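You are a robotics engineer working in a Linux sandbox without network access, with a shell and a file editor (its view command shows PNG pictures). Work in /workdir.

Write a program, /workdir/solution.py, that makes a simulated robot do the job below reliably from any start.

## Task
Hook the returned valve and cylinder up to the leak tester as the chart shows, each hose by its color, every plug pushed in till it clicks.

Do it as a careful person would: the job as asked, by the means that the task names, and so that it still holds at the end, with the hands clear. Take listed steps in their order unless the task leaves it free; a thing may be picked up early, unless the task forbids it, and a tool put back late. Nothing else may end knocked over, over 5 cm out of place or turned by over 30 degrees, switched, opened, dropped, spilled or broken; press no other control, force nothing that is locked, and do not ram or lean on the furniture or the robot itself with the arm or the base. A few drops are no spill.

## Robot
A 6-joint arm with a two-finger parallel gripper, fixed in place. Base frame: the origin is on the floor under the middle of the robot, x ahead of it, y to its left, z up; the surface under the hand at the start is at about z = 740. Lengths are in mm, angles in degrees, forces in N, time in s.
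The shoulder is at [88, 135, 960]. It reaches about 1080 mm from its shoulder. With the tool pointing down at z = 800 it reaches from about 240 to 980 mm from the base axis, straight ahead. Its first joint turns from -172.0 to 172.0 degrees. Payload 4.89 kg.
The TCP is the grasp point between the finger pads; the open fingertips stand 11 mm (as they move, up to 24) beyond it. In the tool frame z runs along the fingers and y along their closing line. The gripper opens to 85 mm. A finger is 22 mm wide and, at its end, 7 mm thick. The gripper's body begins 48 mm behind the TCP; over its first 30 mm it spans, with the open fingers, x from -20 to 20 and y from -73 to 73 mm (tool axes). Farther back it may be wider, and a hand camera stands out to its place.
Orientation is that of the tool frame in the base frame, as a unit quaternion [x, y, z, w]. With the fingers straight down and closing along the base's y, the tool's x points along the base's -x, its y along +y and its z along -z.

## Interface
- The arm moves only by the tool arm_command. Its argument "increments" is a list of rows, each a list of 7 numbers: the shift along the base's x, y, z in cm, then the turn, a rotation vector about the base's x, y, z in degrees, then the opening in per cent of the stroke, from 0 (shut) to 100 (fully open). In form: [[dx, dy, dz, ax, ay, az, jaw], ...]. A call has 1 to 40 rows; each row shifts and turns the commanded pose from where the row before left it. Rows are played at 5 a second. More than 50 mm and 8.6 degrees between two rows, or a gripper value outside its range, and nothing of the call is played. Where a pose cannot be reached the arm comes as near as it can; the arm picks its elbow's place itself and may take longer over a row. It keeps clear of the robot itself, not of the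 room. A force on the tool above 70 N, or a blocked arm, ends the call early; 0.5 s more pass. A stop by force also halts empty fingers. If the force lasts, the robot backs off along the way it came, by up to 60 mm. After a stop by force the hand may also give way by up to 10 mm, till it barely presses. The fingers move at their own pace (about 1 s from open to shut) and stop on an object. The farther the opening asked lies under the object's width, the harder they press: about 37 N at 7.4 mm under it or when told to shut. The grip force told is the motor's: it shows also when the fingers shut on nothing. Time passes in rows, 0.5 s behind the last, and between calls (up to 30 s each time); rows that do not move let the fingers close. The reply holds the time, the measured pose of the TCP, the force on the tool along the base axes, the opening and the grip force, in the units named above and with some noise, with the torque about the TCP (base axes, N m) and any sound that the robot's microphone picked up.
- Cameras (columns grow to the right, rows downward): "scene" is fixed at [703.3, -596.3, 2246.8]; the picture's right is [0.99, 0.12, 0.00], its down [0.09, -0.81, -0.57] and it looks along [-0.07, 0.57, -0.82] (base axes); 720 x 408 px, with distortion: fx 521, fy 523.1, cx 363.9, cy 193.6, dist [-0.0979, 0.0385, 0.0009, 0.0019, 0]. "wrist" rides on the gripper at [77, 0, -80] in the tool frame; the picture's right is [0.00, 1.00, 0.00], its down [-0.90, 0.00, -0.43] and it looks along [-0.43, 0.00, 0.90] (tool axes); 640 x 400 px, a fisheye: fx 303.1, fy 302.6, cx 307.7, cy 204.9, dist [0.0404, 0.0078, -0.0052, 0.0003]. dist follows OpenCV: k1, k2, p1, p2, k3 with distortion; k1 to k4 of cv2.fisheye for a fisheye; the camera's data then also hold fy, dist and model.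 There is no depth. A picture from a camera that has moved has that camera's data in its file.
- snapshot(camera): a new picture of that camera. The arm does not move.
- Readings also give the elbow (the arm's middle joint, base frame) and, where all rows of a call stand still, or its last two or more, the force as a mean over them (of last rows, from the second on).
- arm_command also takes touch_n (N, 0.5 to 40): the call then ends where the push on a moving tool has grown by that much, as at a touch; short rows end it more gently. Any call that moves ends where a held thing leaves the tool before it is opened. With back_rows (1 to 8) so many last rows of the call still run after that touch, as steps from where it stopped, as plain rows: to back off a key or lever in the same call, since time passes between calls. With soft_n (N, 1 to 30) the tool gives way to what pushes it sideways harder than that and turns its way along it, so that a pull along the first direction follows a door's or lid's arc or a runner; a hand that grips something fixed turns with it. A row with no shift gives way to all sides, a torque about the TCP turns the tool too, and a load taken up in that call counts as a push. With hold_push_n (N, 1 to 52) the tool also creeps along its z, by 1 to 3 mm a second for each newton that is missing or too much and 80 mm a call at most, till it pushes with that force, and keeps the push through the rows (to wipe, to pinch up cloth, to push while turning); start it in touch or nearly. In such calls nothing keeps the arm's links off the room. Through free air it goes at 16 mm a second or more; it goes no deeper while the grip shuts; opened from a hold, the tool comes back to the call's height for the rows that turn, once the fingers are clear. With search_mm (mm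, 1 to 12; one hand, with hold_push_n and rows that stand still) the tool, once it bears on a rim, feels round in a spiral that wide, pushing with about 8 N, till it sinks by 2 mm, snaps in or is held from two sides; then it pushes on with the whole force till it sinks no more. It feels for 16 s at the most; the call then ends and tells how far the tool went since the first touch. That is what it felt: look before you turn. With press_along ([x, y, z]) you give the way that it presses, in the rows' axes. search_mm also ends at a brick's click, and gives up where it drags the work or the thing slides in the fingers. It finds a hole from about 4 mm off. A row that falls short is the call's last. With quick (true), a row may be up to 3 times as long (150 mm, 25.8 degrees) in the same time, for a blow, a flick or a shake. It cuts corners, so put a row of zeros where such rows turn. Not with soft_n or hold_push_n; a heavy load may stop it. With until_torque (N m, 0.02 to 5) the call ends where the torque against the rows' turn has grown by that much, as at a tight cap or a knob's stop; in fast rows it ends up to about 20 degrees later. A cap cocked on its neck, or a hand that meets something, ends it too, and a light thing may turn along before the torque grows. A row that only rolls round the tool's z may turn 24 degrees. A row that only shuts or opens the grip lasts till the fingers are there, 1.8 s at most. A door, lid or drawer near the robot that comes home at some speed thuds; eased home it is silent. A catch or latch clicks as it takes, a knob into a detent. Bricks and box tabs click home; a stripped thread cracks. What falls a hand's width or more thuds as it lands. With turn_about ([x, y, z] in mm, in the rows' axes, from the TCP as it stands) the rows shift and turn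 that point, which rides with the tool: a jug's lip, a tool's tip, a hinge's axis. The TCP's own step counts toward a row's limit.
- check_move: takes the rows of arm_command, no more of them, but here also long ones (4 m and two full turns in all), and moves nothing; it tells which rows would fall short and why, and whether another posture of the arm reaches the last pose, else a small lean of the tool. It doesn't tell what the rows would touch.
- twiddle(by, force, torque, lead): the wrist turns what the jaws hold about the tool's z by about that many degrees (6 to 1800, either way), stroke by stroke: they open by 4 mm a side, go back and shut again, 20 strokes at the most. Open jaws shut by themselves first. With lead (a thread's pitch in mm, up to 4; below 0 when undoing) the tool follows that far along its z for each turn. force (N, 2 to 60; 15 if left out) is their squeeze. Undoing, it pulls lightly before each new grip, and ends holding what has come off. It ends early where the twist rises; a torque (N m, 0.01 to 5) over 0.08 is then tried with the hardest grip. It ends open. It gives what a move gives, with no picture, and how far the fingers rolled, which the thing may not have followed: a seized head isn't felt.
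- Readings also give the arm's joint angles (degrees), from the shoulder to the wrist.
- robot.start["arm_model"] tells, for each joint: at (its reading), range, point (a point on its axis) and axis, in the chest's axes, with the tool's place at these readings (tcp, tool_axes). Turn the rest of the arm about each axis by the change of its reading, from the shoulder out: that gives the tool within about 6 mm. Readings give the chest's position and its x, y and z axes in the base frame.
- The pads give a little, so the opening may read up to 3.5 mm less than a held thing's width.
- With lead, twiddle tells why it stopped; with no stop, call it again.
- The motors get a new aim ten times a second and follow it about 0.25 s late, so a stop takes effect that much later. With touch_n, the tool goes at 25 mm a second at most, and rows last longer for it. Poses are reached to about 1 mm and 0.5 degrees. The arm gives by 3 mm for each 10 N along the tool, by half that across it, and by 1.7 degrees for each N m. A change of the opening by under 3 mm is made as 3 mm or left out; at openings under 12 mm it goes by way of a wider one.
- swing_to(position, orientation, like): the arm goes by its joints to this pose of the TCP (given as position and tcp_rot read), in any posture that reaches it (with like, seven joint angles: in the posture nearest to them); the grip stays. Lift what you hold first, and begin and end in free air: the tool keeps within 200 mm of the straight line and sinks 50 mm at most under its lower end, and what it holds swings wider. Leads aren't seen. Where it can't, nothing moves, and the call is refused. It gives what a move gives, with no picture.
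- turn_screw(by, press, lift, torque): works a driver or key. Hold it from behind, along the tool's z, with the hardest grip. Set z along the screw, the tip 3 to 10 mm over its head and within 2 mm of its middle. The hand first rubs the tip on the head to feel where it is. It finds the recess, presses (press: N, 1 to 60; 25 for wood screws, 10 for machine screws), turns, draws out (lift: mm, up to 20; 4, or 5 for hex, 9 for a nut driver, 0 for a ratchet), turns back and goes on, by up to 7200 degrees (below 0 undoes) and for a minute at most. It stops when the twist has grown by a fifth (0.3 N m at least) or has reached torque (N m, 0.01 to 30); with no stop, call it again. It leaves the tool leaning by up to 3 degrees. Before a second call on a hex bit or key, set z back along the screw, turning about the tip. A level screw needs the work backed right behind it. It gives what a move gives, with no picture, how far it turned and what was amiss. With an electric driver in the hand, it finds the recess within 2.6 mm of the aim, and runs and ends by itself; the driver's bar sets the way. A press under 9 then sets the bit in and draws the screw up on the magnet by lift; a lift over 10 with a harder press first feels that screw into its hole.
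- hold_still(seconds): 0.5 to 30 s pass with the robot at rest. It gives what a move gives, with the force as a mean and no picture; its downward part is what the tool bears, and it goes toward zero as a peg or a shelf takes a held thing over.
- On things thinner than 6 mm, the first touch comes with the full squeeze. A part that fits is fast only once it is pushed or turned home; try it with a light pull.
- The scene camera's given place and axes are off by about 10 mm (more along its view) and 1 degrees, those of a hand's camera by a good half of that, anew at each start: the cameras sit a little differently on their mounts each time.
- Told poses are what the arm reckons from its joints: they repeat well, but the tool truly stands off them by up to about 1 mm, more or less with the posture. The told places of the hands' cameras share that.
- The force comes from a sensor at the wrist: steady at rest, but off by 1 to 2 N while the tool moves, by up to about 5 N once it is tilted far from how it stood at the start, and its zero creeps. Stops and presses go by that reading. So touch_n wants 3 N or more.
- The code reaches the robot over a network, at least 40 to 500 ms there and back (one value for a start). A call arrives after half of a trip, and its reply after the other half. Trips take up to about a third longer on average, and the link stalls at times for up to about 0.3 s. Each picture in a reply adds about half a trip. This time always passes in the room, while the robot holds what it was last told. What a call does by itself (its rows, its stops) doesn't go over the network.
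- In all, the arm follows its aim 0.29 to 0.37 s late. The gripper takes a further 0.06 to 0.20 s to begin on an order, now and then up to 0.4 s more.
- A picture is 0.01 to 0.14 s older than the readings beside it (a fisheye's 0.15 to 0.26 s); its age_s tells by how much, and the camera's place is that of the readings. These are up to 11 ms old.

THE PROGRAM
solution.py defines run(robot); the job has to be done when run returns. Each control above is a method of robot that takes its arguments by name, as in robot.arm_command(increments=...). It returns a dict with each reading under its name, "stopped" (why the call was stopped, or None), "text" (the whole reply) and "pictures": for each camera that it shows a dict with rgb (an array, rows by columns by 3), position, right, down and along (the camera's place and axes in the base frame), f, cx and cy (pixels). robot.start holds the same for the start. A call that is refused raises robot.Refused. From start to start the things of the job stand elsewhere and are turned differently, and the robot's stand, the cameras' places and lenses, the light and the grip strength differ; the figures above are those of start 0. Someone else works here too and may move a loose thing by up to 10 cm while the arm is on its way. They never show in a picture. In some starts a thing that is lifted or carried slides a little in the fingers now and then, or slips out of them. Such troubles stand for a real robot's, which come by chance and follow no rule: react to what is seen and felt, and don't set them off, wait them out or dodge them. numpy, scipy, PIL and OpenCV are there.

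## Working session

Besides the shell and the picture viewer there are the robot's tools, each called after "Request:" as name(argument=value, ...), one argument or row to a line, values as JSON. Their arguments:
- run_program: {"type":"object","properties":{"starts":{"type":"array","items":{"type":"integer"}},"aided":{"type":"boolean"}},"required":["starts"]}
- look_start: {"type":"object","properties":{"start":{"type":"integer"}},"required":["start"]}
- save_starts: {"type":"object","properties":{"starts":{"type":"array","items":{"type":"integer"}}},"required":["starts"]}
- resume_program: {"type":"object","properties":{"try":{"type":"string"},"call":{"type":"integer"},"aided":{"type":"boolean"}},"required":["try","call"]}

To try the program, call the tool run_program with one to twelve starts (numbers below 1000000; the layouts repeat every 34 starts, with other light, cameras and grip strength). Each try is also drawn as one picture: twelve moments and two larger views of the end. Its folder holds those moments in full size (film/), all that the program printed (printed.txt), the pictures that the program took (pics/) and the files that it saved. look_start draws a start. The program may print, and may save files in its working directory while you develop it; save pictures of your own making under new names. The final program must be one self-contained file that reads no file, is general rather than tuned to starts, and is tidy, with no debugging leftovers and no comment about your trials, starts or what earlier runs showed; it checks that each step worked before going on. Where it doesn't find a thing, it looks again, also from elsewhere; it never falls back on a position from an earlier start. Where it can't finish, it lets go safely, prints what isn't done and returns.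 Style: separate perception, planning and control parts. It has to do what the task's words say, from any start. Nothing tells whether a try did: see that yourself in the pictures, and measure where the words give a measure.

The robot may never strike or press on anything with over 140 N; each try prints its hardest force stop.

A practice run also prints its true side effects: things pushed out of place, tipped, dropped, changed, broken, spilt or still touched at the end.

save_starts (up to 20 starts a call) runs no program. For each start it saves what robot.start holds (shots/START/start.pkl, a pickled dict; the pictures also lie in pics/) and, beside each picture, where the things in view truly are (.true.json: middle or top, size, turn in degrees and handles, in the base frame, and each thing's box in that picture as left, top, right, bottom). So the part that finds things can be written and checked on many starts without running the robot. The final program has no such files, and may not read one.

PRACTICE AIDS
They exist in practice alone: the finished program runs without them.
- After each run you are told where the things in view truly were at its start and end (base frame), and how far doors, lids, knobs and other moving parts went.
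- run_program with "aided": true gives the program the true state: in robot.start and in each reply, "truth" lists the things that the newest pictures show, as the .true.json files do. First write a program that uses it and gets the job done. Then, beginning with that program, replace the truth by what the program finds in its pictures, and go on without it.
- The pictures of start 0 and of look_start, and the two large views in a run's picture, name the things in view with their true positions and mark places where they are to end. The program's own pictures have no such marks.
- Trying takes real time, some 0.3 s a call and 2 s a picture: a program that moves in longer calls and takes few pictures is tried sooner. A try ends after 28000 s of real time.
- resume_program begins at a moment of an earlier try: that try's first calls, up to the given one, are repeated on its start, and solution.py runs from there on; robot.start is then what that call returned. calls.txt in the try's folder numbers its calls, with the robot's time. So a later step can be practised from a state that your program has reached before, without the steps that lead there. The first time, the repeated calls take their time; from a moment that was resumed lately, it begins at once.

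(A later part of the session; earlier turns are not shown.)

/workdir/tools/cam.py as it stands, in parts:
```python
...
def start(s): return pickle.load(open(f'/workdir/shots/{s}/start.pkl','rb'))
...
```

```bash
cd /workdir && cat src/80_job.py dev/trace.py
```

```text
# ======================================================================================
# Control: the job
# ======================================================================================

# Places of the camera for an overview, in the station frame; the first two are always used.
OVERVIEWS = ((-215, 150), (-215, -150), (-350, -130), (-350, 130), (-190, 0), (-190, 380), (-190, -380))
OVERVIEW_HEIGHT = 400.0
TRAVEL_HEIGHT = 130.0
CARRY_HEIGHT = 95.0
LIFT_HEIGHT = 340.0     # takes a hose off the devices
MOST_DRAG = 11.0        # N, on a carried hose
STIFFNESS = 3.5         # N/mm, of the arm with a plug in a port
MOST_PUSH = 34.0
TEST_PULL = 6.0
MOST_ERRANDS = 40


class HookUp:
    """Takes the plugs to their ports one by one, checking each step."""

    def __init__(self, arm, station):
        self.arm, self.station = arm, station
        self.plugged = set()
        self.setbacks, self.shifted = [], []
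        self.overview, self.sightings = Scene(), []
        self.hold = None

    @property
    def room(self):
        return Room(self.station, self.arm.shoulder, self.plugged)

    @property
    def open_ports(self):
        ports = {colour: [port for port in pair if port not in self.plugged] for colour, pair in CHART.items()}
        return {colour: names for colour, names in ports.items() if names}

    def travel(self, goal, rest=3, height=CARRY_HEIGHT):
        """Travel to a pose; with a plug or hose in the fingers, low and minding its drag."""
        arm = self.arm
        if self.hold:
            return arm.move(*self.room.route(arm.aim, goal, 17.0, height),
                            step=15.0, turn=6.0, rest=rest, touch_n=MOST_DRAG)
        return arm.move(*self.room.route(arm.aim, goal, arm.opening, TRAVEL_HEIGHT), rest=rest)

    def go(self, goal, **options):
        if not self.travel(goal, **options):
            raise Setback("the hand was held up on its way")

    # ---- Looking ----------------------------------------------------------------------

    def look_at(self, target, x, y, height):
        """A view of a point from the given place in the station frame, or None if there is no room."""
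        station = self.station
        lean = np.degrees(np.arctan2(station.to_local(target)[0] - x, height)) - 16.0
        for extra in (0, 40, 80):
            turned = Pose(np.zeros(3), station.heading, float(np.clip(lean, -28, 25)))
            pose = turned.shifted(station.to_base([x, y, height + extra]) - turned.axes @ self.arm.seat.offset)
            if self.room.admits(pose, self.arm.opening, 12.0):
                return self.arm.look() if self.travel(pose) else None
        return None

    def survey(self):
        """Look over the bench until the loose plugs are found, or the other end of a hose that is begun."""
        station, wanted = self.station, self.open_ports
        self.overview, self.sightings, guesses = Scene(), [], []
        for x, y in OVERVIEWS:
            view = self.look_at(station.to_base([x + 105.0, y, 0.0]), x, y, OVERVIEW_HEIGHT)
            if view is None:
                continue
            self.overview.views.append(view)
            guesses += guess_loose_plugs(view, station, wanted, self.plugged)
            if len(self.overview.views) > 1:
                self.sightings = self.overview.plugs(guesses, station.origin[2])
                sure = [s.plug.colour for s in self.sightings if s.likeness > SURE]
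                found = [colour for colour, ports in wanted.items() if sure.count(colour) >= len(ports)]
                if len(found) == len(wanted) or any(len(wanted[colour]) == 1 for colour in found):
                    return
        for port in self.plugged:
            start = latched_plug(station, port)
            if start.colour in wanted and not any(s.plug.colour == start.colour for s in self.sightings):
                self.sightings += self.overview.far_end(start, station.origin[2])

    def inspect(self, plug):
        """Three close views of a plug and its surroundings, and the plug as they show it, if they do."""
        target = plug.point(-35.0)
        x, y, _ = self.station.to_local(target)
        places = ((min(x - 50, -130), y - 75), (min(x + 60, -60), y), (min(x - 50, -130), y + 75))
        scene = Scene(filter(None, (self.look_at(target, *place, 250.0) for place in places)))
        grid = plane_grid(plug.centre, *np.eye(3)[:2], 40, 40, 2.0)
        guesses = [guess for view in scene.views for guess in find_plugs(view, plug.colour, grid)
                   if not is_plugged(guess[0], view, self.station, self.plugged)]
        found = [s for s in scene.plugs(guesses + [(plug, 1.0)], self.station.origin[2]) if s.likeness > 0.6]
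        best = min(found, key=lambda s: np.linalg.norm(s.plug.centre - plug.centre) - 60 * s.likeness, default=None)
        return scene, best and best.plug

    def check_hold(self):
        """Measure how the plug sits between the fingers."""
        arm = self.arm
        if not 15.0 < arm.width < 19.5:
            raise Setback(f"the plug has slipped; the fingers are {arm.width:.1f} mm apart")
        plug, colours = fit_held_plug(arm.look(), self.hold.plug(arm.position, arm.axes))
        if colours < 0.4:
            raise Setback("no plug is seen between the fingers")
        self.hold = Hold.of(plug, arm.position, arm.axes)

    def verify(self):
        """Look at the ports and strike off those whose plug is out."""
        station = self.station
        for y in (260.0, 60.0, -60.0, -250.0):
            ports = [port for port in self.plugged if abs(PORT_Y[port] - y) <= 60]
            view = ports and self.look_at(station.to_base([-20.0, y, 0.0]), -140.0, y, 220.0)
            if not view:
                continue
            empty = find_ports(view, station, 5)
            for port in ports:
                latched = latched_plug(station, port)
                plug, likeness = fit_plug([view], latched, IN_PORT)
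                if port in empty or likeness[0] < 0.3 or station.to_local(plug.centre)[0] < -LATCHED_GAP - 2.2:
                    print(f"The plug at {port} is not home.")
                    self.plugged.remove(port)

    # ---- Picking up and laying down ---------------------------------------------------

    def pick(self, scene, plug, port, grasp):
        """Look once more from just above the plug, then grip its sleeve and lift it."""
        arm, bench = self.arm, self.station.origin[2]
        arm.set_opening(grasp.opening)
        self.go(grasp.above(50.0))
        plug, likeness = fit_plug(scene.views + [arm.look()], plug, ANYWHERE)
        if likeness[-1] < 0.5:
            raise Setback("the plug has moved")
        if plug.centre[2] < bench + SLEEVE_RADIUS + 1.5 and abs(plug.pitch) < 4:
            plug = replace(plug, centre=np.append(plug.centre[:2], bench + SLEEVE_RADIUS), pitch=0.0)
        grasp, earlier = plan_grasp(self.room, scene, plug, port), grasp
        if grasp is None:
            raise Setback("there is no room for the fingers at the plug")
        arm.set_opening(grasp.opening)
        if earlier.pose.steps_to(grasp.pose, 10, 20) > 1:
            self.go(grasp.above(50.0))
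        self.grip(grasp, plug, 15.0, 19.5)
        if not arm.move(grasp.above(40.0), step=5.0, touch_n=MOST_DRAG):
            raise Setback("the plug is caught")

    def tug(self, scene, plug):
        """Take a plug that cannot be gripped by its hose, and draw it free."""
        arm = self.arm
        grasp, trailing = plan_tug(self.room, scene, plug)
        if grasp is None:
            raise Setback("there is no room for the fingers at the plug or its hose")
        arm.set_opening(grasp.opening)
        self.go(grasp.above(50.0), rest=0)
        self.grip(grasp, trailing, 2.0, 10.0)
        drawn = (grasp.above(8.0).shifted(-length * trailing.axes[:, 0]) for length in (70, 45, 20))
        goal = next((pose for pose in drawn if self.room.admits(pose, 17.0, 4.0)), grasp.above(8.0))
        if not arm.move(goal, step=5.0, touch_n=7.0):
            self.hold = None
            raise Setback("the hose does not come along")

    def grip(self, grasp, plug, thinnest, thickest):
        arm = self.arm
        arm.settle(grasp.above(35.0))
        if not arm.move(grasp.pose, step=4.0, rest=2, touch_n=5.0):
            short = arm.position[2] - grasp.pose.position[2]
            arm.move(arm.aim.shifted(1.2 * UP), rest=1)
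            if short > 2.0:
                raise Setback(f"a finger met something {short:.0f} mm early")
        hold = Hold.of(plug, arm.position, arm.axes)
        arm.set_opening(0.0)
        arm.move(rest=2)
        if not thinnest < arm.width < thickest:
            raise Setback(f"the fingers shut to {arm.width:.1f} mm")
        self.hold = replace(hold, centre=hold.centre * [1, 0, 1])

    def lay_down(self, errand):
        """Lay the held plug on the bench, at the errand's spot or before its port, to be gripped anew."""
        wish = errand.spot or lying(self.station, errand.plug.colour, -120.0, PORT_Y[errand.port])
        pose = plan_lay_down(self.room, self.hold, self.overview, wish, [s.plug.centre for s in self.sightings])
        if pose:
            self.go(pose.shifted(30.0 * UP), rest=0, height=LIFT_HEIGHT if errand.over_devices else CARRY_HEIGHT)
        self.set_down()

    def set_down(self):
        """Lower what is held until it nearly lies on the bench, and let go."""
        arm = self.arm
        height = self.station.to_local(self.hold.plug(arm.aim.position, arm.aim.axes).centre)[2] - SLEEVE_RADIUS - 1.0
        lowered = (arm.aim.shifted(-share * height * UP) for share in (1.0, 0.7, 0.4))
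        arm.move(next((pose for pose in lowered if self.room.clearance(pose, RELEASE_OPENING) > 3.0), arm.aim),
                 step=4.0, rest=1, touch_n=5.0)
        self.let_go(next((opening for opening in (52.0, 38.0) if self.room.clearance(arm.aim, opening) > 5.0), RELEASE_OPENING))

    def let_go(self, opening=RELEASE_OPENING):
        """Open the fingers and draw them back."""
        arm = self.arm
        arm.set_opening(arm.opening or max(opening, round(arm.width) + 6.0))
        self.hold = None
        exits = (arm.aim.shifted(25.0 * (UP - arm.aim.axes[:, 2])), arm.aim.shifted(45.0 * UP))
        arm.move(max(exits, key=lambda pose: min(self.room.clearance(pose, arm.opening), 8.0)), step=10.0, rest=1)

    # ---- Plugging in ------------------------------------------------------------------

    def port_pose(self, port, depth):
        pose = insertion_pose(self.room, self.hold, port, depth)
        if pose is None:
            raise Setback("the plug sits askew in the fingers")
        return pose

    def depth(self, port):
        """How far the held nipple is in the port, if it has not slid in the fingers."""
        tip = self.hold.plug(self.arm.position, self.arm.axes).point(NIPPLE_END)
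        return (tip - self.station.port(port)) @ self.station.axes[:, 0]

    def plug_in(self, port):
        arm, axes = self.arm, self.station.axes
        self.go(self.port_pose(port, -50.0))
        for aside in ((0, 0), (0, 0), (0, -2), (0, 2), (2, 0), (-2, 0)):
            self.check_hold()
            near = self.port_pose(port, -6.0).shifted(axes[:, 1:] @ aside)
            if not (arm.move(self.port_pose(port, -30.0), near, step=5.0, touch_n=MOST_DRAG) and arm.settle(near)):
                raise Setback(f"the hand was held up before {port}")
            rest_force, heard = arm.force, len(arm.sounds)
            entered = self.enter(port, rest_force) or self.clicked(heard)
            if entered and self.push_home(port, rest_force, heard) or not self.withdraw(rest_force):
                self.plugged.add(port)
                return self.let_go()
        raise Setback(f"the plug does not go into {port}")

    def clicked(self, since):
        return "snap" in self.arm.sounds[since:]

    def withdraw(self, rest_force):
        """Draw back from a port.  False if the plug turns out to be fast in it."""
        arm, ahead = self.arm, self.station.axes[:, 0]
        start = arm.aim
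        self.advance(-self.push(rest_force) / STIFFNESS, rest_force)
        arm.move(arm.aim.shifted(-45.0 * ahead), step=3.0, rest=3, touch_n=15.0)
        if (start.position - arm.position) @ ahead > 8.0:
            return True
        self.advance(-self.push(rest_force) / STIFFNESS, rest_force)
        return False

    def push(self, rest_force):
        """How hard the hand pushes towards the port."""
        return (rest_force - self.arm.force) @ self.station.axes[:, 0]

    def advance(self, distance, rest_force):
        """Move into the port, yielding to what pushes sideways.  Returns the push."""
        arm, axes = self.arm, self.station.axes
        sideways = (arm.force - rest_force) @ axes[:, 1:]
        sideways = np.clip(0.4 * sideways * (np.abs(sideways) > 0.8) / STIFFNESS, -0.8, 0.8)
        arm.move(arm.aim.shifted(axes @ [distance, *sideways]), step=2.0, rest=3)
        return self.push(rest_force)

    def enter(self, port, rest_force):
        """Feed the nipple into the port's mouth.  False if it bears on the rim instead."""
        push = self.advance(7.0, rest_force)
        for _ in range(10):
            if self.depth(port) > 4.0 + max(push - 7.0, 0.0) / 2:
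                return True
            if push > 9.5:
                break
            push = self.advance(np.clip((10.5 - push) / STIFFNESS, 0.7, 2.0), rest_force)
        return False

    def push_home(self, port, rest_force, heard):
        """Push until the plug clicks, then try it with a light pull.  True if it is fast."""
        push = self.push(rest_force)
        for _ in range(12):
            if self.clicked(heard) or push > MOST_PUSH:
                break
            push = self.advance(2.0, rest_force)
        deepest, wanted = self.depth(port), TEST_PULL if self.clicked(heard) else 1.5 * TEST_PULL
        for _ in range(8):
            push = self.advance(-np.clip((push + wanted) / STIFFNESS, 1.0, 4.0), rest_force)
            if push < -wanted or self.depth(port) < deepest - 3.0:
                break
        fast = push < -wanted and self.depth(port) > deepest - 3.0
        self.advance(-push / STIFFNESS, rest_force)
        return fast

    # ---- The whole job ----------------------------------------------------------------

    def do_errand(self, errand):
        scene, plug = self.inspect(errand.plug)
        failures = sum(errand.plug.coincides(other, 15.0) for other in self.setbacks)
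        if plug is None and not failures:
            raise Setback("no plug is where it was seen")
        port = None if errand.spot else errand.port
        grasp = plug and plan_grasp(self.room, scene, plug, port)
        if errand.spot:
            self.shifted.append(errand.plug.colour)
        if grasp is None or failures % 2:
            self.tug(scene, plug or errand.plug)
        else:
            self.pick(scene, plug, port, grasp)
            if port and insertion_pose(self.room, self.hold, port, 0.0):
                return self.plug_in(port)
        self.lay_down(errand)

    def recover(self, errand):
        """After a setback, leave the hand empty and clear."""
        arm = self.arm
        if not self.hold or arm.width < 3.0:
            return self.let_go()
        try:
            if arm.stopped:
                return self.set_down()
            self.lay_down(errand)
        except Setback:
            self.set_down()

    def step(self):
        """Do the next errand.  False if there is none."""
        self.survey()
        errand = next_errand(self.room, self.overview, self.sightings, self.open_ports, self.setbacks, self.shifted)
        if errand is None:
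            return False
        try:
            self.do_errand(errand)
        except Setback as setback:
            print(f"{errand.plug.colour} to {errand.port}: {setback}")
            self.setbacks.append(errand.plug)
            self.recover(errand)
        return True

    def work(self):
        for _ in range(MOST_ERRANDS):
            self.arm.sounds.clear()
            busy = self.step()
            if not self.open_ports or "pop" in self.arm.sounds:
                self.verify()
            if not busy or not self.open_ports:
                break
        self.travel(Pose(self.station.to_base([-220.0, 0.0, 280.0]), self.station.heading))


def run(robot):
    arm = Arm(robot)
    station = locate_station(arm, robot.start["pictures"])
    if station is None:
        print("Not done: the tester, valve and cylinder were not found; no hose is connected.")
        return
    job = HookUp(arm, station)
    arm.set_opening(34.0)
    job.work()
    for colour, ports in job.open_ports.items():
        print(f"Not done: the {colour} hose is not in {' and '.join(ports)}.")
    if not job.open_ports:
        print("All four hoses are connected.")


# ---- dev harness
import pickle as _pk, time as _tm
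exec(open('/workdir/tools/truth.py').read())
_LOG=open('log.txt','w'); _S={'truth':None,'n':0,'pics':[],'clock':0,'job':None}
def _w(*a): print(f"[{_S['n']} t{_S['clock']:.0f}]",*a,file=_LOG,flush=True)
def _fmt(x):
    j=_S['job']
    if isinstance(x,Plug):
        s=f"{x.colour}{j.station.to_local(x.centre).round(1).tolist()} h{wrap(x.heading-j.station.heading):.0f} p{x.pitch:.1f}"
        T=[t for t in truth_plugs(_S['truth']) if t[0]==x.colour]
        if T:
            t=min(T,key=lambda t:np.linalg.norm(t[1]-x.centre)); s+=f" err{((x.centre-t[1])@x.axes).round(1).tolist()} tilt{t[3]}"
        return s
    if isinstance(x,Sighting): return _fmt(x.plug)+f" L{x.likeness:.2f}"
    if isinstance(x,Errand): return f"<{_fmt(x.plug)} L0 ->{x.port}{'out'*bool(x.spot)}{'HIGH'*bool(x.over_devices)} c{x.cost:.1f}>"
    if isinstance(x,Pose): return f"P{j.station.to_local(x.position).round(1).tolist()} h{x.heading-j.station.heading:.0f} l{x.lean:.0f} r{x.roll:.0f}"
    if isinstance(x,Grasp): return f"G({_fmt(x.pose)} o{x.opening} c{x.cost:.1f})"
    if isinstance(x,Scene): return ''
    if isinstance(x,np.ndarray): return str(x.round(1).tolist())
    if isinstance(x,(list,tuple)): return '; '.join(_fmt(y) for y in x)
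    if isinstance(x,float): return f"{x:.2f}"
    return str(x)
def _wrapm(name,post=None,quiet=False):
    f=getattr(HookUp,name)
    def g(self,*a,**k):
        _S['job']=self
        if not quiet: _w(name,_fmt(a))
        try: r=f(self,*a,**k)
        except Setback as e:
            _w('  !!',name,e); raise
        if post: _w('  ',name,'=>',post(self,r,a))
        return r
    setattr(HookUp,name,g)
_wrapm('survey',lambda s,r,a:f"{len(s.overview.views)} views, "+' '.join(f"{x.plug.colour[0]}{s.station.to_local(x.plug.centre)[:2].round().astype(int).tolist()}h{wrap(x.plug.heading-s.station.heading):.0f}L{x.likeness:.2f}" for x in s.sightings),True)
_wrapm('inspect',lambda s,r,a:_fmt(r[1]),True)
_wrapm('check_hold',lambda s,r,a:f"{_fmt(s.hold.plug(s.arm.position,s.arm.axes))} hold{_fmt(s.hold.centre)} lean{s.hold.level_lean:.1f} w{s.arm.width} gf{_S['gf']} L{_S['L']:.2f}",True)
_adv=HookUp.advance
def _advance(s,d,rf):
    r=_adv(s,d,rf); f=(s.arm.force-rf)@s.station.axes
    _S.setdefault('adv',[]).append(f"{s.station.to_local(s.hold.plug(s.arm.position,s.arm.axes).point(NIPPLE_END))[0]:.1f}:{r:.0f}"+(f"({f[1]:.0f},{f[2]:.0f})" if max(abs(f[1:]))>2.5 else ""))
    _S['tcpx']=max(_S.get('tcpx',-99),s.station.to_local(s.arm.position+s.arm.axes@[-11,0,24])[0])
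    return r
HookUp.advance=_advance
_w0=_w
def _w(*a):
    if _S.get('adv'): x=_S.pop('adv'); _w0('    adv',' '.join(x),'finger x',round(_S.pop('tcpx',0),1))
    _w0(*a)
for _n in ('do_errand','grip','lay_down','recover','tug','push_collar','regrip','verify','sweep'):
    if hasattr(HookUp,_n): _wrapm(_n)
_fh=fit_held_plug
def fit_held_plug(v,g):
    r=_fh(v,g); _S['L']=r[1]; return r
_fp=fit_plug
def fit_plug(v,g,f):
    r=_fp(v,g,f)
    if f is IN_PORT: _w('   inport',_fmt(r[0]),_fmt(r[1]))
    return r
class _R:
    def __init__(s,r): s.r=r; s.start=r.start; s.Refused=r.Refused
    def arm_command(s,**k):
        r=s.r.arm_command(**k); _S['n']+=1; _S['clock']=r['clock']
        _S['gf']=r['gripper_force']
        if r.get('heard')=='snap' and not r['stopped']: _S.setdefault('adv',[]).append('SNAP')
        elif r['stopped'] or r.get('heard'): _w('    call:',r['stopped'] and r['stopped'][:50],r.get('heard'),r['wrist_force'])
        return r
    def snapshot(s,**k):
        r=s.r.snapshot(**k); _S['n']+=1; _S['truth']=r.get('truth'); return r
_lk=Arm.look
def _look(self):
    import sys
    v=_lk(self); f=sys._getframe(1)
    while f.f_code.co_name in ('look_at','<genexpr>','__init__'): f=f.f_back
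    tag=f.f_code.co_name
    p=dict(v.picture); p['rgb']=cv2.imencode('.png',p['rgb'])[1]
    _S['pics'].append(dict(n=_S['n'],tag=tag,picture=p,position=v.position,axes=v.axes,tcp=self.position,R=self.axes,truth=_S['truth'],width=self.width))
    return v
Arm.look=_look
_ls=locate_station
def locate_station(arm,p):
    st=_ls(arm,p); _S['st']=st and (st.origin,st.heading); _w('station',st and st.origin.round(1),st and round(st.heading,2),arm.seat.correction.round(1)); return st
_run=run
def run(robot):
    t=_tm.process_time()
    try: _run(_R(robot))
    finally:
        _w('cpu',round(_tm.process_time()-t)); _pk.dump(dict(pics=_S['pics'],st=_S.get('st')),open('log.pkl','wb'))
```

```bash
cd /workdir && cat tools/load.py tools/brief.py tools/ends.py tools/show.py tools/truth.py tools/mont.py; ls runs | tail -30; cat /tmp/t.py; nproc; free -g
```

```text
import glob,pickle,sys
src=''.join(open(f).read() for f in sorted(glob.glob('/workdir/src/*.py')))
exec(compile(src,'src','exec'))
sys.path.insert(0,'/workdir/tools');from mont import mont
def survey_logs():
    for d in sorted(glob.glob('/workdir/runs/01[01]_*')):
        L=pickle.load(open(d+'/log.pkl','rb'));st=Station(*L['st']);c=L['seat'][1].copy()
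        seat=CameraSeat(*L['seat'][0],c)
        if 'start26' not in d:
            sight=[(e['picture'],e['tcp'],find_ports(seat.view(e['picture'],e['tcp']),st,12)) for e in L['log'] if e['tag']=='port']
            yield d,L,st,seat,sight
exec(open('/workdir/tools/truth.py').read())
import sys,re,glob
for a in sys.argv[2:]:
  for d in sorted(glob.glob('/workdir/runs/'+a)):
    print('==',d.split('/')[-1]);n=0;last=None
    for l in open(d+'/log.txt'):
        l=l.rstrip()
        if 'survey' in l:
            n+=1
            if n>int(sys.argv[1]):break
            P={m[0]+m[1]:m for m in re.findall(r'(\w)(\[-?\d+, -?\d+\])h(-?\d+)L([\d.]+)',l)}
            pos=lambda k:eval(k[1:])
            new=[k for k in P if last is None or not any(j[0]==k[0] and abs(pos(j)[0]-pos(k)[0])+abs(pos(j)[1]-pos(k)[1])<10 for j in last)]
            print('   now',' '.join(f"{k.replace(' ','')}h{P[k][2]}"+(f"L{P[k][3]}" if float(P[k][3])<.72 else '') for k in new));last=P
        elif 'do_errand <' in l:
            m=re.search(r'\[(\d+) .*<(\w)\w+\[(.*?), (.*?), (.*?)\] h(-?\d+).*->(\w+) c([\d.]+)',l);print(f"{m[1]} {m[2]}[{float(m[3]):.0f},{float(m[4]):.0f}]h{m[6]}->{m[7]} c{m[8]}",end='')
        elif '!!' in l: 
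            if 'do_errand' in l: print(' !!',l.split('do_errand')[1][:45],end='')
        elif 'call:' in l: print(' <'+('stop' if 'stopped' in l else '')+' '+l.split(' [')[-2].split()[-1]+'>',end='')
        elif re.search(r'\] (tug|lay_down|regrip|push_collar|sweep|verify)',l): print(' '+l.split()[2],end='')
        elif 'SNAP' in l: print(' SNAP',end='')
    print()
import sys,cv2,glob
sys.path.insert(0,'/workdir/tools');from mont import mont
ds=[d for a in sys.argv[1:] for d in sorted(glob.glob('/workdir/runs/'+a))]
cv2.imwrite('/workdir/v/a.png',mont([cv2.imread(d+'/film.png')[600:,640:] for d in ds],3,0.8,[d.split('/')[-1] for d in ds]))
# usage: show.py run:n1,n2 run:n3 ...   (wrist pictures by call number, nearest at or after)
import sys,pickle,cv2
sys.path.insert(0,'/workdir/tools');from mont import mont
ims=[];lab=[]
for a in sys.argv[1:]:
    d,ns=a.split(':');P=pickle.load(open(f'/workdir/runs/{d}/log.pkl','rb'))['pics']
    for n in ns.split(','):
        lo,hi=(map(int,n.split('-')) if '-' in n else (int(n),None))
        sel=[p for p in P if lo<=p['n']<=hi] if hi else [next(p for p in P if p['n']>=lo)]
        for p in sel: ims.append(cv2.imdecode(p['picture']['rgb'],1)[...,::-1].copy());lab.append(f"{d} {p['n']} {p['tag']}")
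cv2.imwrite('/workdir/v/a.png',mont(ims,3,0.8,lab))
def truth_plugs(T):
    out=[]
    for t in T or []:
        if 'plug' in t['name']:
            c=t['name'].split()[0];p=np.array(t['centre'])
            H=[np.array(h['corners']) for h in T if h['name']==c+' air hose']
            hd=np.nan
            if H:
                dd=abs(np.linalg.norm(H[0]-p,axis=1)-23)
                if dd.min()<3: hd=heading_of(p-H[0][np.argmin(dd)])
            out.append((c,p,hd,t['tilt']))
    return out
def overlay(view,plug,k=4,half=45):
    m=np.round(view.project(plug.centre)).astype(int)
    im=cv2.copyMakeBorder(view.picture['rgb'][...,::-1],200,200,200,200,0)
    m=np.clip(m,-100,700)
    im=cv2.resize(im[m[1]+200-half:m[1]+200+half,m[0]+200-half:m[0]+200+half],None,fx=k,fy=k,interpolation=cv2.INTER_CUBIC)
    rim=RIM@plug.axes.T
    for b,f,r,_ in PLUG_PARTS:
        pts=view.project(plug.point(np.array([b,f]))[:,None]+r*rim).reshape(-1,2)
        h=cv2.convexHull(((pts-m+half+.5)*k).astype(np.float32)).astype(np.int32)
        cv2.polylines(im,[h],True,(255,0,255),1,cv2.LINE_AA)
    return im
def logged(pattern,tag=None):
    import glob,pickle
    for d in sorted(glob.glob('/workdir/runs/'+pattern)):
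        try: L=pickle.load(open(d+'/log.pkl','rb'))
        except Exception: continue
        st=Station(*L['st'])
        for p in L['pics']:
            if tag is None or p['tag']==tag:
                pic=dict(p['picture']);pic['rgb']=cv2.imdecode(pic['rgb'],1)
                v=View(pic,p['position'],p['axes']);v.finger_row=v.project(p['tcp']+p['R']@[11,0,24])[1]
                yield d.split('/')[-1],st,p,v
def held_truth(p):
    G=p['tcp']+22*p['R'][:,2]
    T=truth_plugs(p['truth'])
    return min(T,key=lambda t:np.linalg.norm(t[1]-G)) if T else None
import sys,cv2,numpy as np
def mont(files,cols,scale=1.0,labels=None):
    ims=[cv2.imread(f) if isinstance(f,str) else f for f in files]
    ims=[cv2.resize(i,None,fx=scale,fy=scale,interpolation=cv2.INTER_CUBIC if scale>1 else cv2.INTER_AREA) for i in ims]
    h=max(i.shape[0] for i in ims);w=max(i.shape[1] for i in ims)
    rows=(len(ims)+cols-1)//cols
    o=np.zeros((h*rows,w*cols,3),np.uint8)
    for k,i in enumerate(ims):
        i=i.copy()
        l=labels[k] if labels else (files[k][-28:] if isinstance(files[k],str) else str(k))
        cv2.putText(i,str(l),(3,14),0,0.45,(0,255,255),1,cv2.LINE_AA)
        o[k//cols*h:k//cols*h+i.shape[0],k%cols*w:k%cols*w+i.shape[1]]=i
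    return o
if __name__=='__main__':
    cv2.imwrite(sys.argv[1],mont(sys.argv[4:],int(sys.argv[2]),float(sys.argv[3])))
011_start26
011_start29
011_start32
011_start33
011_start7
012_start2
013_start0
013_start1
013_start19
013_start2
013_start24
013_start26
014_start0
014_start1
014_start2
015_start0
015_start1
015_start2
016_start0
016_start19
016_start24
016_start26
017_start43
017_start46
017_start49
017_start50
017_start52
017_start55
017_start57
017_start67
exec(open('tools/load.py').read())
S=pickle.load(open('shots/0/start.pkl','rb'));M=S['arm_model']
for k,v in M.items(): print(k,np.round(v,2).tolist() if not isinstance(v,str) else v)
# false / true sightings
rows=[]
for d in sorted(glob.glob('runs/017_*'))+sorted(glob.glob('runs/016_*')):
    name=d.split('/')[-1]
    if 'start67' in d: continue
    groups=[];last=-9
    for _,st,p,v in logged(name,'survey'):
        if p['n']-last>3: groups.append([])
        groups[-1].append((p,v));last=p['n']
    for g in groups[::2]:
        sc=Scene([v for p,v in g]);T=[t for p,v in g for t in truth_plugs(p['truth'])]
        gs=[x for p,v in g for x in guess_loose_plugs(v,st,['yellow'],[q for q in('B','NOSE') if any(t[0]=='yellow' and np.linalg.norm(t[1]-st.port(q))<20 for t in T)])]
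        for s in sc.plugs(gs,st.origin[2]):
            e=min(np.linalg.norm(t[1]-s.plug.centre) for t in T if t[0]=='yellow')
            rows.append((name,g[0][0]['n'],s,e,[(v.picture,v.position,v.axes,v.finger_row) for p,v in g]))
pickle.dump([(a,b,(s.plug.colour,s.plug.centre,s.plug.heading,s.plug.pitch),s.likeness,e,v) for a,b,s,e,v in rows],open('/tmp/ys.pkl','wb'))
print(sorted(round(r[2].likeness,2) for r in rows if r[3]<6));print(sorted(round(r[2].likeness,2) for r in rows if r[3]>=6))
2
               total        used        free      shared  buff/cache   available
Mem:               3           0           3           0           0           3
Swap:              0           0           0
```

```bash
cd /workdir && python3 -c "
import pickle,numpy as np
s=pickle.load(open('shots/0/start.pkl','rb'))
print(s.keys())
for k,v in s['arm_model'].items(): print(k,v)
print(s['text'])
"; ls shots/0 shots/0/pics; cat shots/0/pics/*scene*.true.json | head -c 3500
```

```text
dict_keys(['stopped', 'text', 'clock', 'position', 'tcp_rot', 'wrist_force', 'wrist_torque', 'grip_width', 'gripper_force', 'joint angles', 'elbow', 'chest position', 'chest axes', 'pictures', 'arm_model'])
at [-11.5, -1.31, 0.0, 92.49, 91.25, 90.04, -11.55]
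range [[-170.0, 170.0], [-95.0, 112.0], [0.0, 0.0], [2.0, 164.0], [-66.0, 273.0], [-170.0, 170.0], [-175.0, 175.0]]
point [[60.0, 0.0, 0.0], [87.5, 135.2, 0.0], [87.5, 135.2, 0.0], [51.9, 8.8, 424.9], [435.9, -69.3, 416.8], [461.2, 55.1, 416.8], [559.3, 35.1, 316.9]]
axis [[0.0, 0.0, 1.0], [0.1993, 0.9799, 0.0], [0.0, 0.0, 0.0], [0.1993, 0.9799, 0.0], [-0.1993, -0.9799, 0.0], [-0.9799, 0.1993, -0.0012], [0.0011, -0.0009, -1.0]]
slides [False, False, False, False, False, False, False]
tcp [559.5, 35.0, 174.9]
tool_axes [[-1.0, -0.0009, -0.0011], [-0.0009, 1.0, -0.0009], [0.0011, -0.0009, -1.0]]
clock: 0.0
position: [559.5, 35.0, 1134.8]
tcp_rot: [-0.001, 1.0, -0.001, 0.001]
wrist_force: [0.0, 0.0, 0.0]
wrist_torque: [0.0, 0.0, 0.0]
grip_width: 85.2
gripper_force: 0.0
joint angles: [-11.5, -1.3, 0.0, 92.5, 91.3, 90.0, -11.5]
elbow: [51.9, 9.0, 1385.1]
chest position: [-0.1, -0.0, 959.9]
chest axes: [[1.0, 0.0, 0.0], [0.0, 1.0, 0.0], [0.0, 0.0, 1.0]]
shots/0:
pics
start.pkl

shots/0/pics:
000_scene.json
000_scene.png
000_scene.true.json
000_wrist.json
000_wrist.png
000_wrist.true.json
{"time_s": 0.0, "things": [{"name": "blue air hose", "centre": [446.0, 559.0, 744.0], "corners": [[442.0, 656.0, 743.0], [399.0, 650.0, 743.0], [450.0, 438.0, 748.0], [500.0, 450.0, 748.0]], "top_z": 748.0, "box": [319, 131, 337, 143]}, {"name": "blue hose plug", "centre": [455.0, 415.0, 748.0], "size": [17.0, 17.0, 50.0], "yaw": 30.0, "tilt": 90, "foot_top_z": [740.0, 757.0]}, {"name": "blue hose plug", "centre": [506.0, 428.0, 748.0], "size": [17.0, 17.0, 50.0], "yaw": 171.0, "tilt": 90, "foot_top_z": [740.0, 757.0]}, {"name": "green air hose", "centre": [596.0, 493.0, 744.0], "corners": [[550.0, 577.0, 743.0], [519.0, 560.0, 743.0], [653.0, 386.0, 748.0], [692.0, 419.0, 748.0]], "top_z": 748.0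, "box": [350, 152, 394, 197]}, {"name": "green hose plug", "centre": [667.0, 368.0, 748.0], "size": [17.0, 17.0, 50.0], "yaw": -176.0, "tilt": 90, "foot_top_z": [740.0, 757.0], "box": [382, 196, 391, 208]}, {"name": "green hose plug", "centre": [707.0, 402.0, 748.0], "size": [17.0, 17.0, 50.0], "yaw": 176.0, "tilt": 90, "foot_top_z": [740.0, 757.0], "box": [393, 189, 404, 201]}, {"name": "red air hose", "centre": [885.0, 329.0, 802.0], "corners": [[945.0, 352.0, 873.0], [800.0, 367.0, 748.0], [785.0, 317.0, 747.0], [946.0, 289.0, 844.0]], "top_z": 873.0, "box": [421, 190, 479, 226]}, {"name": "red hose plug", "centre": [763.0, 323.0, 749.0], "size": [17.0, 17.0, 50.0], "yaw": 124.0, "tilt": 93, "foot_top_z": [739.0, 759.0], "box": [407, 212, 422, 220]}, {"name": "red hose plug", "centre": [778.0, 374.0, 748.0], "size": [17.0, 17.0, 50.0], "yaw": -128.0, "tilt": 90, "foot_top_z": [740.0, 757.0], "box": [412, 201, 426, 208]}, {"name": "yellow air hose", "centre": [830.0, 210.0, 744.0], "corners": [[929.0, 208.0, 743.0], [720.0, 262.0, 748.0], [709.0, 211.0, 748.0], [919.0, 169.0, 743.0]], "top_z": 748.0, "box": [396, 230, 465, 264]}, {"name": "yellow hose plug", "centre": [686.0, 216.0, 748.0], "size": [17.0, 17.0, 50.0], "yaw": -137.0, "tilt": 90, "foot_top_z": [740.0, 757.0], "box": [381, 239, 396, 246]}, {"name": "yellow hose plug", "centre": [698.0, 267.0, 748.0], "size": [17.0, 17.0, 50.0], "yaw": -154.0, "tilt": 90, "foot_top_z": [740.0, 757.0], "box": [386, 226, 401, 233]}]}
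```

```bash
cd /workdir && ls -la v tools dev /tmp/*.py /tmp/*.pkl 2>/dev/null | head -80; ls runs/017_start46; python3 tools/brief.py 40 '017_*'
```

```text
-rw-r--r-- 1 agent agent 1636 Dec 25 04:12 /tmp/a.py
-rw-r--r-- 1 agent agent 1556 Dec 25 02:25 /tmp/m.py
-rw-r--r-- 1 agent agent 1286 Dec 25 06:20 /tmp/t.py

dev:
total 24
drwxr-xr-x  2 agent agent 4096 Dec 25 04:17 .
drwxr-xr-x 10 agent agent 4096 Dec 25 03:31 ..
-rw-r--r--  1 agent agent 1989 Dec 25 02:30 base.py
-rw-r--r--  1 agent agent 2188 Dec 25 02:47 survey_test.py
-rw-r--r--  1 agent agent 4477 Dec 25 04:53 trace.py

tools:
total 44
drwxr-xr-x  2 agent agent 4096 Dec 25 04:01 .
drwxr-xr-x 10 agent agent 4096 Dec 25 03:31 ..
-rw-r--r--  1 agent agent 1768 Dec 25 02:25 ba0.py
-rw-r--r--  1 agent agent 1306 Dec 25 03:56 brief.py
-rw-r--r--  1 agent agent 2135 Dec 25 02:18 cam.py
-rw-r--r--  1 agent agent  280 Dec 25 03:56 ends.py
-rw-r--r--  1 agent agent 1762 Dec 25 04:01 held_set.py
-rw-r--r--  1 agent agent  642 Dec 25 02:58 load.py
-rw-r--r--  1 agent agent  808 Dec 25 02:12 mont.py
-rw-r--r--  1 agent agent  661 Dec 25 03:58 show.py
-rw-r--r--  1 agent agent 1730 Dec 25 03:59 truth.py

v:
total 7576
drwxr-xr-x  2 agent agent    4096 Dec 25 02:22 .
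drwxr-xr-x 10 agent agent    4096 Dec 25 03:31 ..
-rw-r--r--  1 agent agent 2794757 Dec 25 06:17 a.png
-rw-r--r--  1 agent agent 1684599 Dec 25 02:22 b.png
-rw-r--r--  1 agent agent     422 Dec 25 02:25 ba0.pkl
-rw-r--r--  1 agent agent 3257869 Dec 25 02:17 c.png
calls.txt
film
film.png
log.pkl
log.txt
pics
printed.txt
solution.py
== 017_start43
   now y[-220,-84]h74 y[-171,-99]h74 r[-61,-169]h128 r[-22,-137]h124 g[-82,106]h-45 g[-64,126]h-53 b[-248,114]h-78 b[-199,127]h-78
27 y[-220,-84]h74->Bout c57.1 lay_down   now y[-181,-103]h57 y[-352,-78]h95
52 y[-181,-104]h57->NOSEout c58.1 lay_down   now y[-300,-102]h68
78 r[-61,-169]h128->AoutHIGH c41.2 lay_down   now r[-228,-113]h-22 r[-198,-31]h-3
105 b[-248,114]h-80->INout c92.4 lay_down   now b[-351,141]h-102L0.67
131 r[-198,-31]h-3->A c61.2 SNAP   now r[-208,-164]h-63
172 r[-208,-164]h-63->REAR c0.0 SNAP   now y[-350,-80]h74 b[-351,141]h-102L0.68
215 b[-200,127]h-80->SUPPLYout c96.6 lay_down   now g[-90,113]h-40 g[-68,134]h-45 b[-300,121]h-101
241 g[-68,134]h-45->LEAK c63.7 tug lay_down   now g[-155,177]h-31 g[-121,273]h-14 b[-298,147]h-70
266 g[-120,273]h-14->LEAK c54.9 SNAP   now g[-103,102]h-41 b[-299,126]h-112
307 g[-103,102]h-41->VENT c9.5 SNAP   now y[-350,-80]h75 b[-318,68]h-128 b[-376,117]h-123L0.71
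350 y[-300,-102]h68->NOSE c66.7 SNAP   now y[-323,-97]h112
392 y[-323,-98]h112->B c0.0 SNAP   now b[-376,117]h-124
436 b[-318,68]h-128->SUPPLY c67.0 SNAP   now b[-319,165]h-107L0.68
477 b[-319,165]h-107->IN c1.0 SNAP verify
== 017_start46
   now y[-251,-138]h126 y[-208,-108]h125 g[-150,118]h-121 r[-75,-197]h114 r[-27,-176]h114 g[-106,91]h-122 b[-171,4]h-89 b[-120,5]h-93
31 y[-251,-138]h126->Bout c63.9 lay_down   now y[-215,-85]h96 y[-350,-138]h126
56 y[-214,-85]h96->NOSEout c64.3 lay_down   now y[-303,-85]h113 y[-365,-125]h121
82 r[-75,-197]h114->AoutHIGH c37.4 lay_down   now r[-215,-106]h-4 r[-221,-27]h5
107 g[-106,91]h-122->LEAK c62.5 tug lay_down   now g[-105,293]h-11 g[-150,226]h-53
132 g[-105,293]h-11->LEAK c44.2 SNAP   now g[-129,123]h-86
170 g[-129,122]h-86->VENT c18.0 tug <stop None> !!  the hose does not come along   now 
190 g[-134,122]h-72->VENT c18.0 tug lay_down   now g[-244,41]h-59
213 g[-244,41]h-59->VENT c0.0 SNAP   now y[-365,-125]h121
257 b[-120,5]h-95->SUPPLY c47.8 SNAP   now b[-117,39]h-56
297 b[-117,39]h-56->IN c0.0 SNAP   now y[-365,-125]h121
342 r[-215,-106]h-4->REAR c64.4 SNAP   now r[-129,52]h65 y[-244,-117]h101 y[-258,-136]h-126L0.71
383 y[-258,-136]h-126->NOSEout c84.0 tug !!  there is no room for the fingers at the plug   now 
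394 r[-129,52]h65->A c4.9 SNAP   now y[-234,-111]h122
446 y[-234,-111]h122->B c83.6 tug lay_down   now y[-121,-91]h1 y[-124,-155]h-9L0.67
467 y[-121,-90]h1->B c47.2 SNAP   now y[-58,-194]h-22
509 y[-58,-194]h-22->NOSE c18.0 tug !!  there is no room for the fingers at the plug   now 
518 y[-58,-194]h-22->NOSE c18.0 tug !!  there is no room for the fingers at the plug   now 
527 y[-58,-194]h-22->NOSE c18.0 tug !!  there is no room for the fingers at the plug   now 
536 y[-58,-194]h-22->NOSE c18.0 tug !!  there is no room for the fingers at the plug   now 
545 y[-58,-194]h-22->NOSE c18.0 tug !!  there is no room for the fingers at the plug   now 
554 y[-58,-194]h-22->NOSE c18.0 tug !!  there is no room for the fingers at the plug   now 
563 y[-58,-194]h-22->NOSE c18.0 tug !!  there is no room for the fingers at the plug   now 
572 y[-58,-194]h-22->NOSE c18.0 tug !!  there is no room for the fingers at the plug   now 
581 y[-59,-194]h-22->NOSE c18.0 tug !!  there is no room for the fingers at the plug   now 
590 y[-58,-194]h-22->NOSE c18.0 tug !!  there is no room for the fingers at the plug   now 
599 y[-58,-194]h-22->NOSE c18.0 tug !!  there is no room for the fingers at the plug   now 
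608 y[-58,-194]h-22->NOSE c18.0 tug !!  there is no room for the fingers at the plug   now 
617 y[-58,-194]h-22->NOSE c18.0 tug !!  there is no room for the fingers at the plug   now 
626 y[-58,-194]h-22->NOSE c18.0 tug !!  there is no room for the fingers at the plug   now 
635 y[-58,-194]h-22->NOSE c18.0 tug !!  there is no room for the fingers at the plug   now 
644 y[-58,-194]h-22->NOSE c18.0 tug !!  there is no room for the fingers at the plug   now 
653 y[-58,-194]h-22->NOSE c18.0 tug !!  there is no room for the fingers at the plug   now 
662 y[-58,-194]h-22->NOSE c18.0 tug !!  there is no room for the fingers at the plug   now 
671 y[-58,-194]h-22->NOSE c18.0 tug !!  there is no room for the fingers at the plug   now 
680 y[-58,-194]h-22->NOSE c18.0 tug !!  there is no room for the fingers at the plug   now 
689 y[-58,-194]h-22->NOSE c18.0 tug !!  there is no room for the fingers at the plug   now 
698 y[-58,-194]h-22->NOSE c18.0 tug !!  there is no room for the fingers at the plug   now 
707 y[-59,-194]h-22->NOSE c18.0 tug !!  there is no room for the fingers at the plug   now 
716 y[-59,-194]h-22->NOSE c18.0 tug !!  there is no room for the fingers at the plug   now 
725 y[-58,-194]h-22->NOSE c18.0 tug !!  there is no room for the fingers at the plug
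== 017_start49
   now y[-194,-196]h61 y[-238,-168]h59 r[-89,-161]h99 r[-38,-154]h100 b[-141,-18]h-64 g[-108,111]h-105 b[-95,4]h-65 g[-158,124]h-107
27 b[-141,-18]h-64->INout c77.1 lay_down   now b[-301,-22]h-84 b[-168,30]h-55
50 y[-238,-168]h59->Bout c61.4 lay_down   now y[-210,-203]h56 y[-348,-162]h79
74 r[-89,-161]h99->Aout c36.8 lay_down   now y[-258,-176]h72 r[-195,-25]h46 r[-95,-137]h21
96 r[-95,-137]h21->REAR c42.5 SNAP   now r[-191,-15]h66 y[-246,-180]h69 y[-252,-193]h-125 y[-263,-216]h-116L0.55
135 y[-252,-193]h-125->Bout c83.9 tug lay_down   now y[-36,-14]h-17 y[-258,-107]h-120 b[-143,63]h-43 r[-12,-30]h20 y[-190,36]h-96L0.59
158 y[-258,-107]h-120->NOSEout c57.3 tug lay_down   now y[-85,-32]h-41 y[-311,-113]h-107
181 r[-12,-30]h21->A c3.1 !!  there is no room for the fingers at the plug   now 
195 r[-12,-30]h21->A c3.1 tug lay_down   now y[-137,-52]h-61 r[-186,4]h68
218 r[-186,4]h68->A c18.0 tug lay_down   now r[-112,-71]h48
241 r[-112,-72]h48->A c18.0 tug lay_down   now r[-216,-15]h76
262 r[-216,-15]h76->A c0.0 SNAP   now 
303 b[-302,-22]h-89->INout c106.0 tug <stop None> lay_down   now b[-190,86]h-47 b[-381,-15]h-105L0.65
328 b[-190,86]h-47->SUPPLYout c89.9 lay_down   now b[-294,236]h-27 b[-367,108]h-58
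356 g[-108,111]h-105->LEAK c44.7 SNAP   now g[-123,81]h-54
396 g[-123,81]h-54->VENT c0.0 SNAP   now b[-367,108]h-58
440 y[-306,-111]h-100->NOSE c52.6 SNAP   now y[-165,-15]h64
482 y[-165,-16]h64->B c0.0 SNAP   now b[-367,108]h-58
527 b[-294,236]h-27->SUPPLY c66.6 SNAP   now b[-348,105]h-129L0.67
570 b[-348,105]h-129->IN c1.7 SNAP verify
== 017_start50
   now y[-208,-179]h109 y[-236,-177]h99 r[-70,-132]h61 r[-111,-117]h90 g[-87,148]h-78 b[-189,46]h-119 g[-39,160]h-80 b[-230,69]h-120
27 b[-230,69]h-120->INout c97.4 lay_down   now g[-141,140]h-78 b[-174,16]h-102 b[-347,74]h-134L0.70
52 g[-39,161]h-74->LEAK c43.6 tug lay_down   now g[-253,240]h-44 b[-173,77]h-76 g[-228,291]h-8 b[-328,67]h-103L0.69
75 y[-236,-177]h99->Bout c87.4 tug lay_down   now y[-201,-155]h89 r[-107,-125]h78 y[-358,-181]h114
100 y[-201,-155]h89->NOSEout c68.4 lay_down   now y[-301,-149]h107 y[-233,-328]h-75L0.54
125 r[-74,-142]h42->REAR c50.0 SNAP   now r[-128,-87]h91 y[-208,-302]h-77L0.56
165 r[-128,-87]h91->A c0.0 SNAP   now y[-325,-71]h156 y[-376,-176]h163 b[-328,68]h-103L0.68
206 y[-376,-176]h163->B c72.0 SNAP   now y[-263,-62]h156 y[-74,-76]h112L0.62
250 y[-263,-62]h156->NOSE c8.0 lay_down <stop None> !!  the hand was held up on its way <stop None>   now y[-232,-144]h128 y[-17,-198]h-122L0.59 y[-65,-88]h-55L0.53
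274 y[-232,-144]h128->NOSE c18.0 !!  there is no room for the fingers at the plug   now 
288 y[-15,-197]h-128->NOSE c25.9 tug lay_down <stop None> !!  the hand was held up on its way <stop None>   now y[-242,-78]h62 y[-115,-228]h-2L0.51
310 y[-242,-78]h62->NOSE c0.0 SNAP   now 
352 b[-173,77]h-76->SUPPLYout c96.8 lay_down   now g[-281,244]h-25 b[-377,41]h-108 b[-334,38]h-87 g[-313,200]h-65L0.51
386 g[-281,244]h-25->LEAK c84.4 SNAP   now g[-181,111]h-105
428 g[-181,111]h-105->VENT c28.0 SNAP   now b[-347,27]h-126 b[-370,46]h-149L0.70
472 b[-347,27]h-126->SUPPLY c85.4 tug lay_down   now b[-198,138]h-44L0.70 b[-180,170]h-48L0.67
494 b[-198,138]h-44->IN c76.4 tug lay_down   now b[-121,32]h-1 b[-172,181]h22L0.62
523 b[-121,32]h-1->IN c47.3 SNAP   now 
575 b[-172,181]h23->SUPPLY c22.9 tug lay_down   now b[-162,325]h75
597 b[-162,325]h75->SUPPLY c0.0 SNAP verify
== 017_start52
   now y[-179,-100]h76 y[-239,-110]h115 r[-85,-4]h66 r[-38,-26]h67 b[-211,23]h-115 b[-164,2]h-116 g[-101,105]h-117 g[-54,81]h-118 y[-201,-211]h-91L0.65 y[-202,-183]h95L0.62
27 y[-239,-110]h115->Bout c58.8 lay_down   now y[-211,-112]h59 y[-282,-246]h-114L0.64 y[-278,-229]h67L0.63
50 y[-282,-246]h-114->NOSEout c86.5 !!  no plug is where it was seen   now 
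61 y[-279,-230]h67->Bout c87.1 !!  no plug is where it was seen   now 
72 y[-211,-111]h59->Bout c63.7 lay_down   now y[-303,-50]h61 y[-344,-37]h98 y[-331,-94]h79L0.66 y[-337,-121]h-102L0.64
98 r[-38,-26]h67->REAR c33.8 SNAP   now r[-99,-47]h44
137 r[-99,-47]h44->A c0.0 SNAP   now y[-344,-37]h98
179 g[-54,81]h-118->LEAKoutHIGH c48.3 lay_down   now g[-148,127]h-18 g[-169,237]h-0 y[-336,-108]h-118L0.65
206 g[-148,127]h-18->VENT c52.2 SNAP   now g[-164,254]h54
249 g[-164,254]h54->LEAK c0.0 SNAP   now y[-343,-38]h98 b[-163,30]h-122 y[-336,-120]h-103L0.66 b[-219,85]h-130L0.61
301 b[-163,30]h-122->SUPPLY c54.9 SNAP   now b[-189,137]h-75
342 b[-189,137]h-75->IN c0.8 SNAP   now 
385 y[-302,-51]h61->NOSE c66.7 SNAP   now y[-255,-140]h100 y[-187,-315]h87L0.64
426 y[-255,-140]h100->B c18.0 tug lay_down   now y[-138,-112]h80 y[-174,-283]h62L0.60 y[-228,-281]h-170L0.51
448 y[-138,-112]h80->B c0.0 SNAP verify
== 017_start55
   now y[-249,-59]h113 y[-201,-41]h113 r[-123,-116]h56 r[-58,-178]h36 g[-91,120]h-121 g[-47,93]h-122 b[-243,30]h-56 b[-200,59]h-57
27 y[-249,-59]h113->Bout c72.6 lay_down   now y[-165,-23]h91 r[-134,-111]h50 y[-351,-60]h125
52 y[-165,-22]h91->NOSEout c62.9 lay_down   now y[-303,-17]h110 r[-174,-94]h65 y[-359,-52]h119
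78 r[-58,-180]h37->REAR c40.7 SNAP   now r[-176,-80]h65
118 r[-176,-80]h65->A c7.6 SNAP   now y[-390,10]h137 y[-341,51]h132
162 b[-243,30]h-56->INout c92.4 lay_down   now b[-265,106]h-61 b[-375,81]h-78L0.67
187 g[-91,120]h-121->VENTout c41.3 lay_down   now g[-200,66]h-25 g[-169,138]h-23 b[-386,75]h-80L0.70 y[-217,-153]h-20L0.52
213 g[-169,138]h-23->LEAK c56.0 SNAP   now g[-203,4]h-87 b[-232,128]h-48
256 b[-232,128]h-48->INout c83.5 tug lay_down   now g[-192,-5]h-98 b[-294,140]h-67
278 g[-192,-5]h-98->VENT c0.0 SNAP   now y[-390,10]h137 y[-341,51]h132 b[-379,124]h-84L0.68
322 b[-295,140]h-68->SUPPLY c66.6 SNAP   now b[-366,124]h-124L0.68
366 b[-366,124]h-124->IN c0.9 SNAP   now 
410 y[-341,51]h132->NOSE c67.4 SNAP   now y[-313,-276]h-126
452 y[-313,-276]h-126->B c0.0 SNAP verify
== 017_start57
   now y[-117,-17]h124 y[-75,13]h124 r[-82,-160]h83 g[-69,111]h-105 g[-19,98]h-105 b[-195,43]h-58 b[-239,15]h-57 r[-134,-152]h83 y[-109,-103]h-135L0.71 y[-91,-85]h51L0.70
27 g[-69,111]h-105->VENToutHIGH c35.4 lay_down   now g[-195,178]h1 g[-183,217]h1
51 y[-109,-102]h-133->B c40.0 !!  the fingers shut to 0.0 mm   now 
71 r[-82,-160]h83->REAR c41.4 SNAP   now r[-55,-122]h31
108 r[-55,-122]h31->A c0.0 SNAP   now 
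146 y[-75,12]h123->NOSE c42.0 lay_down   now y[-142,-301]h2 y[-131,-22]h94
169 y[-131,-22]h94->NOSE c49.0 SNAP   now y[-115,-380]h-7
209 y[-115,-380]h-7->B c0.0 !!  no plug is where it was seen   now 
214 y[-115,-380]h-7->B c0.0 tug
== 017_start67
 <stop None> <stop None>
```

```bash
cd /workdir && python3 tools/show.py 017_start46:23-27,78-82,103-107 && sed -i '/^for k,v in M.items/d' /tmp/t.py && (time python3 /tmp/t.py)
```

```text
[0.67, 0.7, 0.71, 0.72, 0.72, 0.72, 0.72, 0.73, 0.74, 0.76, 0.76, 0.77, 0.78, 0.78, 0.78, 0.79, 0.79, 0.79, 0.79, 0.79, 0.79, 0.8, 0.8, 0.8, 0.8, 0.8, 0.8, 0.8, 0.8, 0.8, 0.8, 0.81, 0.81, 0.81, 0.81, 0.81, 0.82, 0.82, 0.82, 0.82, 0.82, 0.82, 0.82, 0.82, 0.83, 0.83, 0.83, 0.83, 0.83, 0.83, 0.83, 0.84, 0.84, 0.84, 0.84, 0.84, 0.84, 0.85, 0.85, 0.85, 0.85, 0.85, 0.85, 0.85, 0.86, 0.86, 0.86, 0.86, 0.86, 0.86, 0.86, 0.87, 0.87, 0.87, 0.87, 0.87, 0.87, 0.87, 0.87, 0.87, 0.87, 0.88, 0.88, 0.88, 0.88, 0.88, 0.88, 0.88, 0.88, 0.88, 0.88, 0.88, 0.88, 0.89, 0.89, 0.89, 0.89, 0.89, 0.89, 0.89, 0.89, 0.89, 0.89, 0.89, 0.89, 0.89, 0.89, 0.89, 0.89, 0.9, 0.9, 0.9, 0.9, 0.9, 0.9, 0.9, 0.91, 0.91, 0.91, 0.91, 0.91, 0.91, 0.91, 0.92, 0.92, 0.92, 0.92, 0.92]
[0.51, 0.52, 0.53, 0.53, 0.54, 0.54, 0.55, 0.56, 0.56, 0.56, 0.57, 0.58, 0.59, 0.59, 0.6, 0.6, 0.62, 0.62, 0.62, 0.63, 0.64, 0.64, 0.65, 0.65, 0.66, 0.67, 0.7, 0.7, 0.7, 0.71, 0.71, 0.71, 0.72]
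real	1m13.795s
user	1m12.986s
sys	0m1.043s
```

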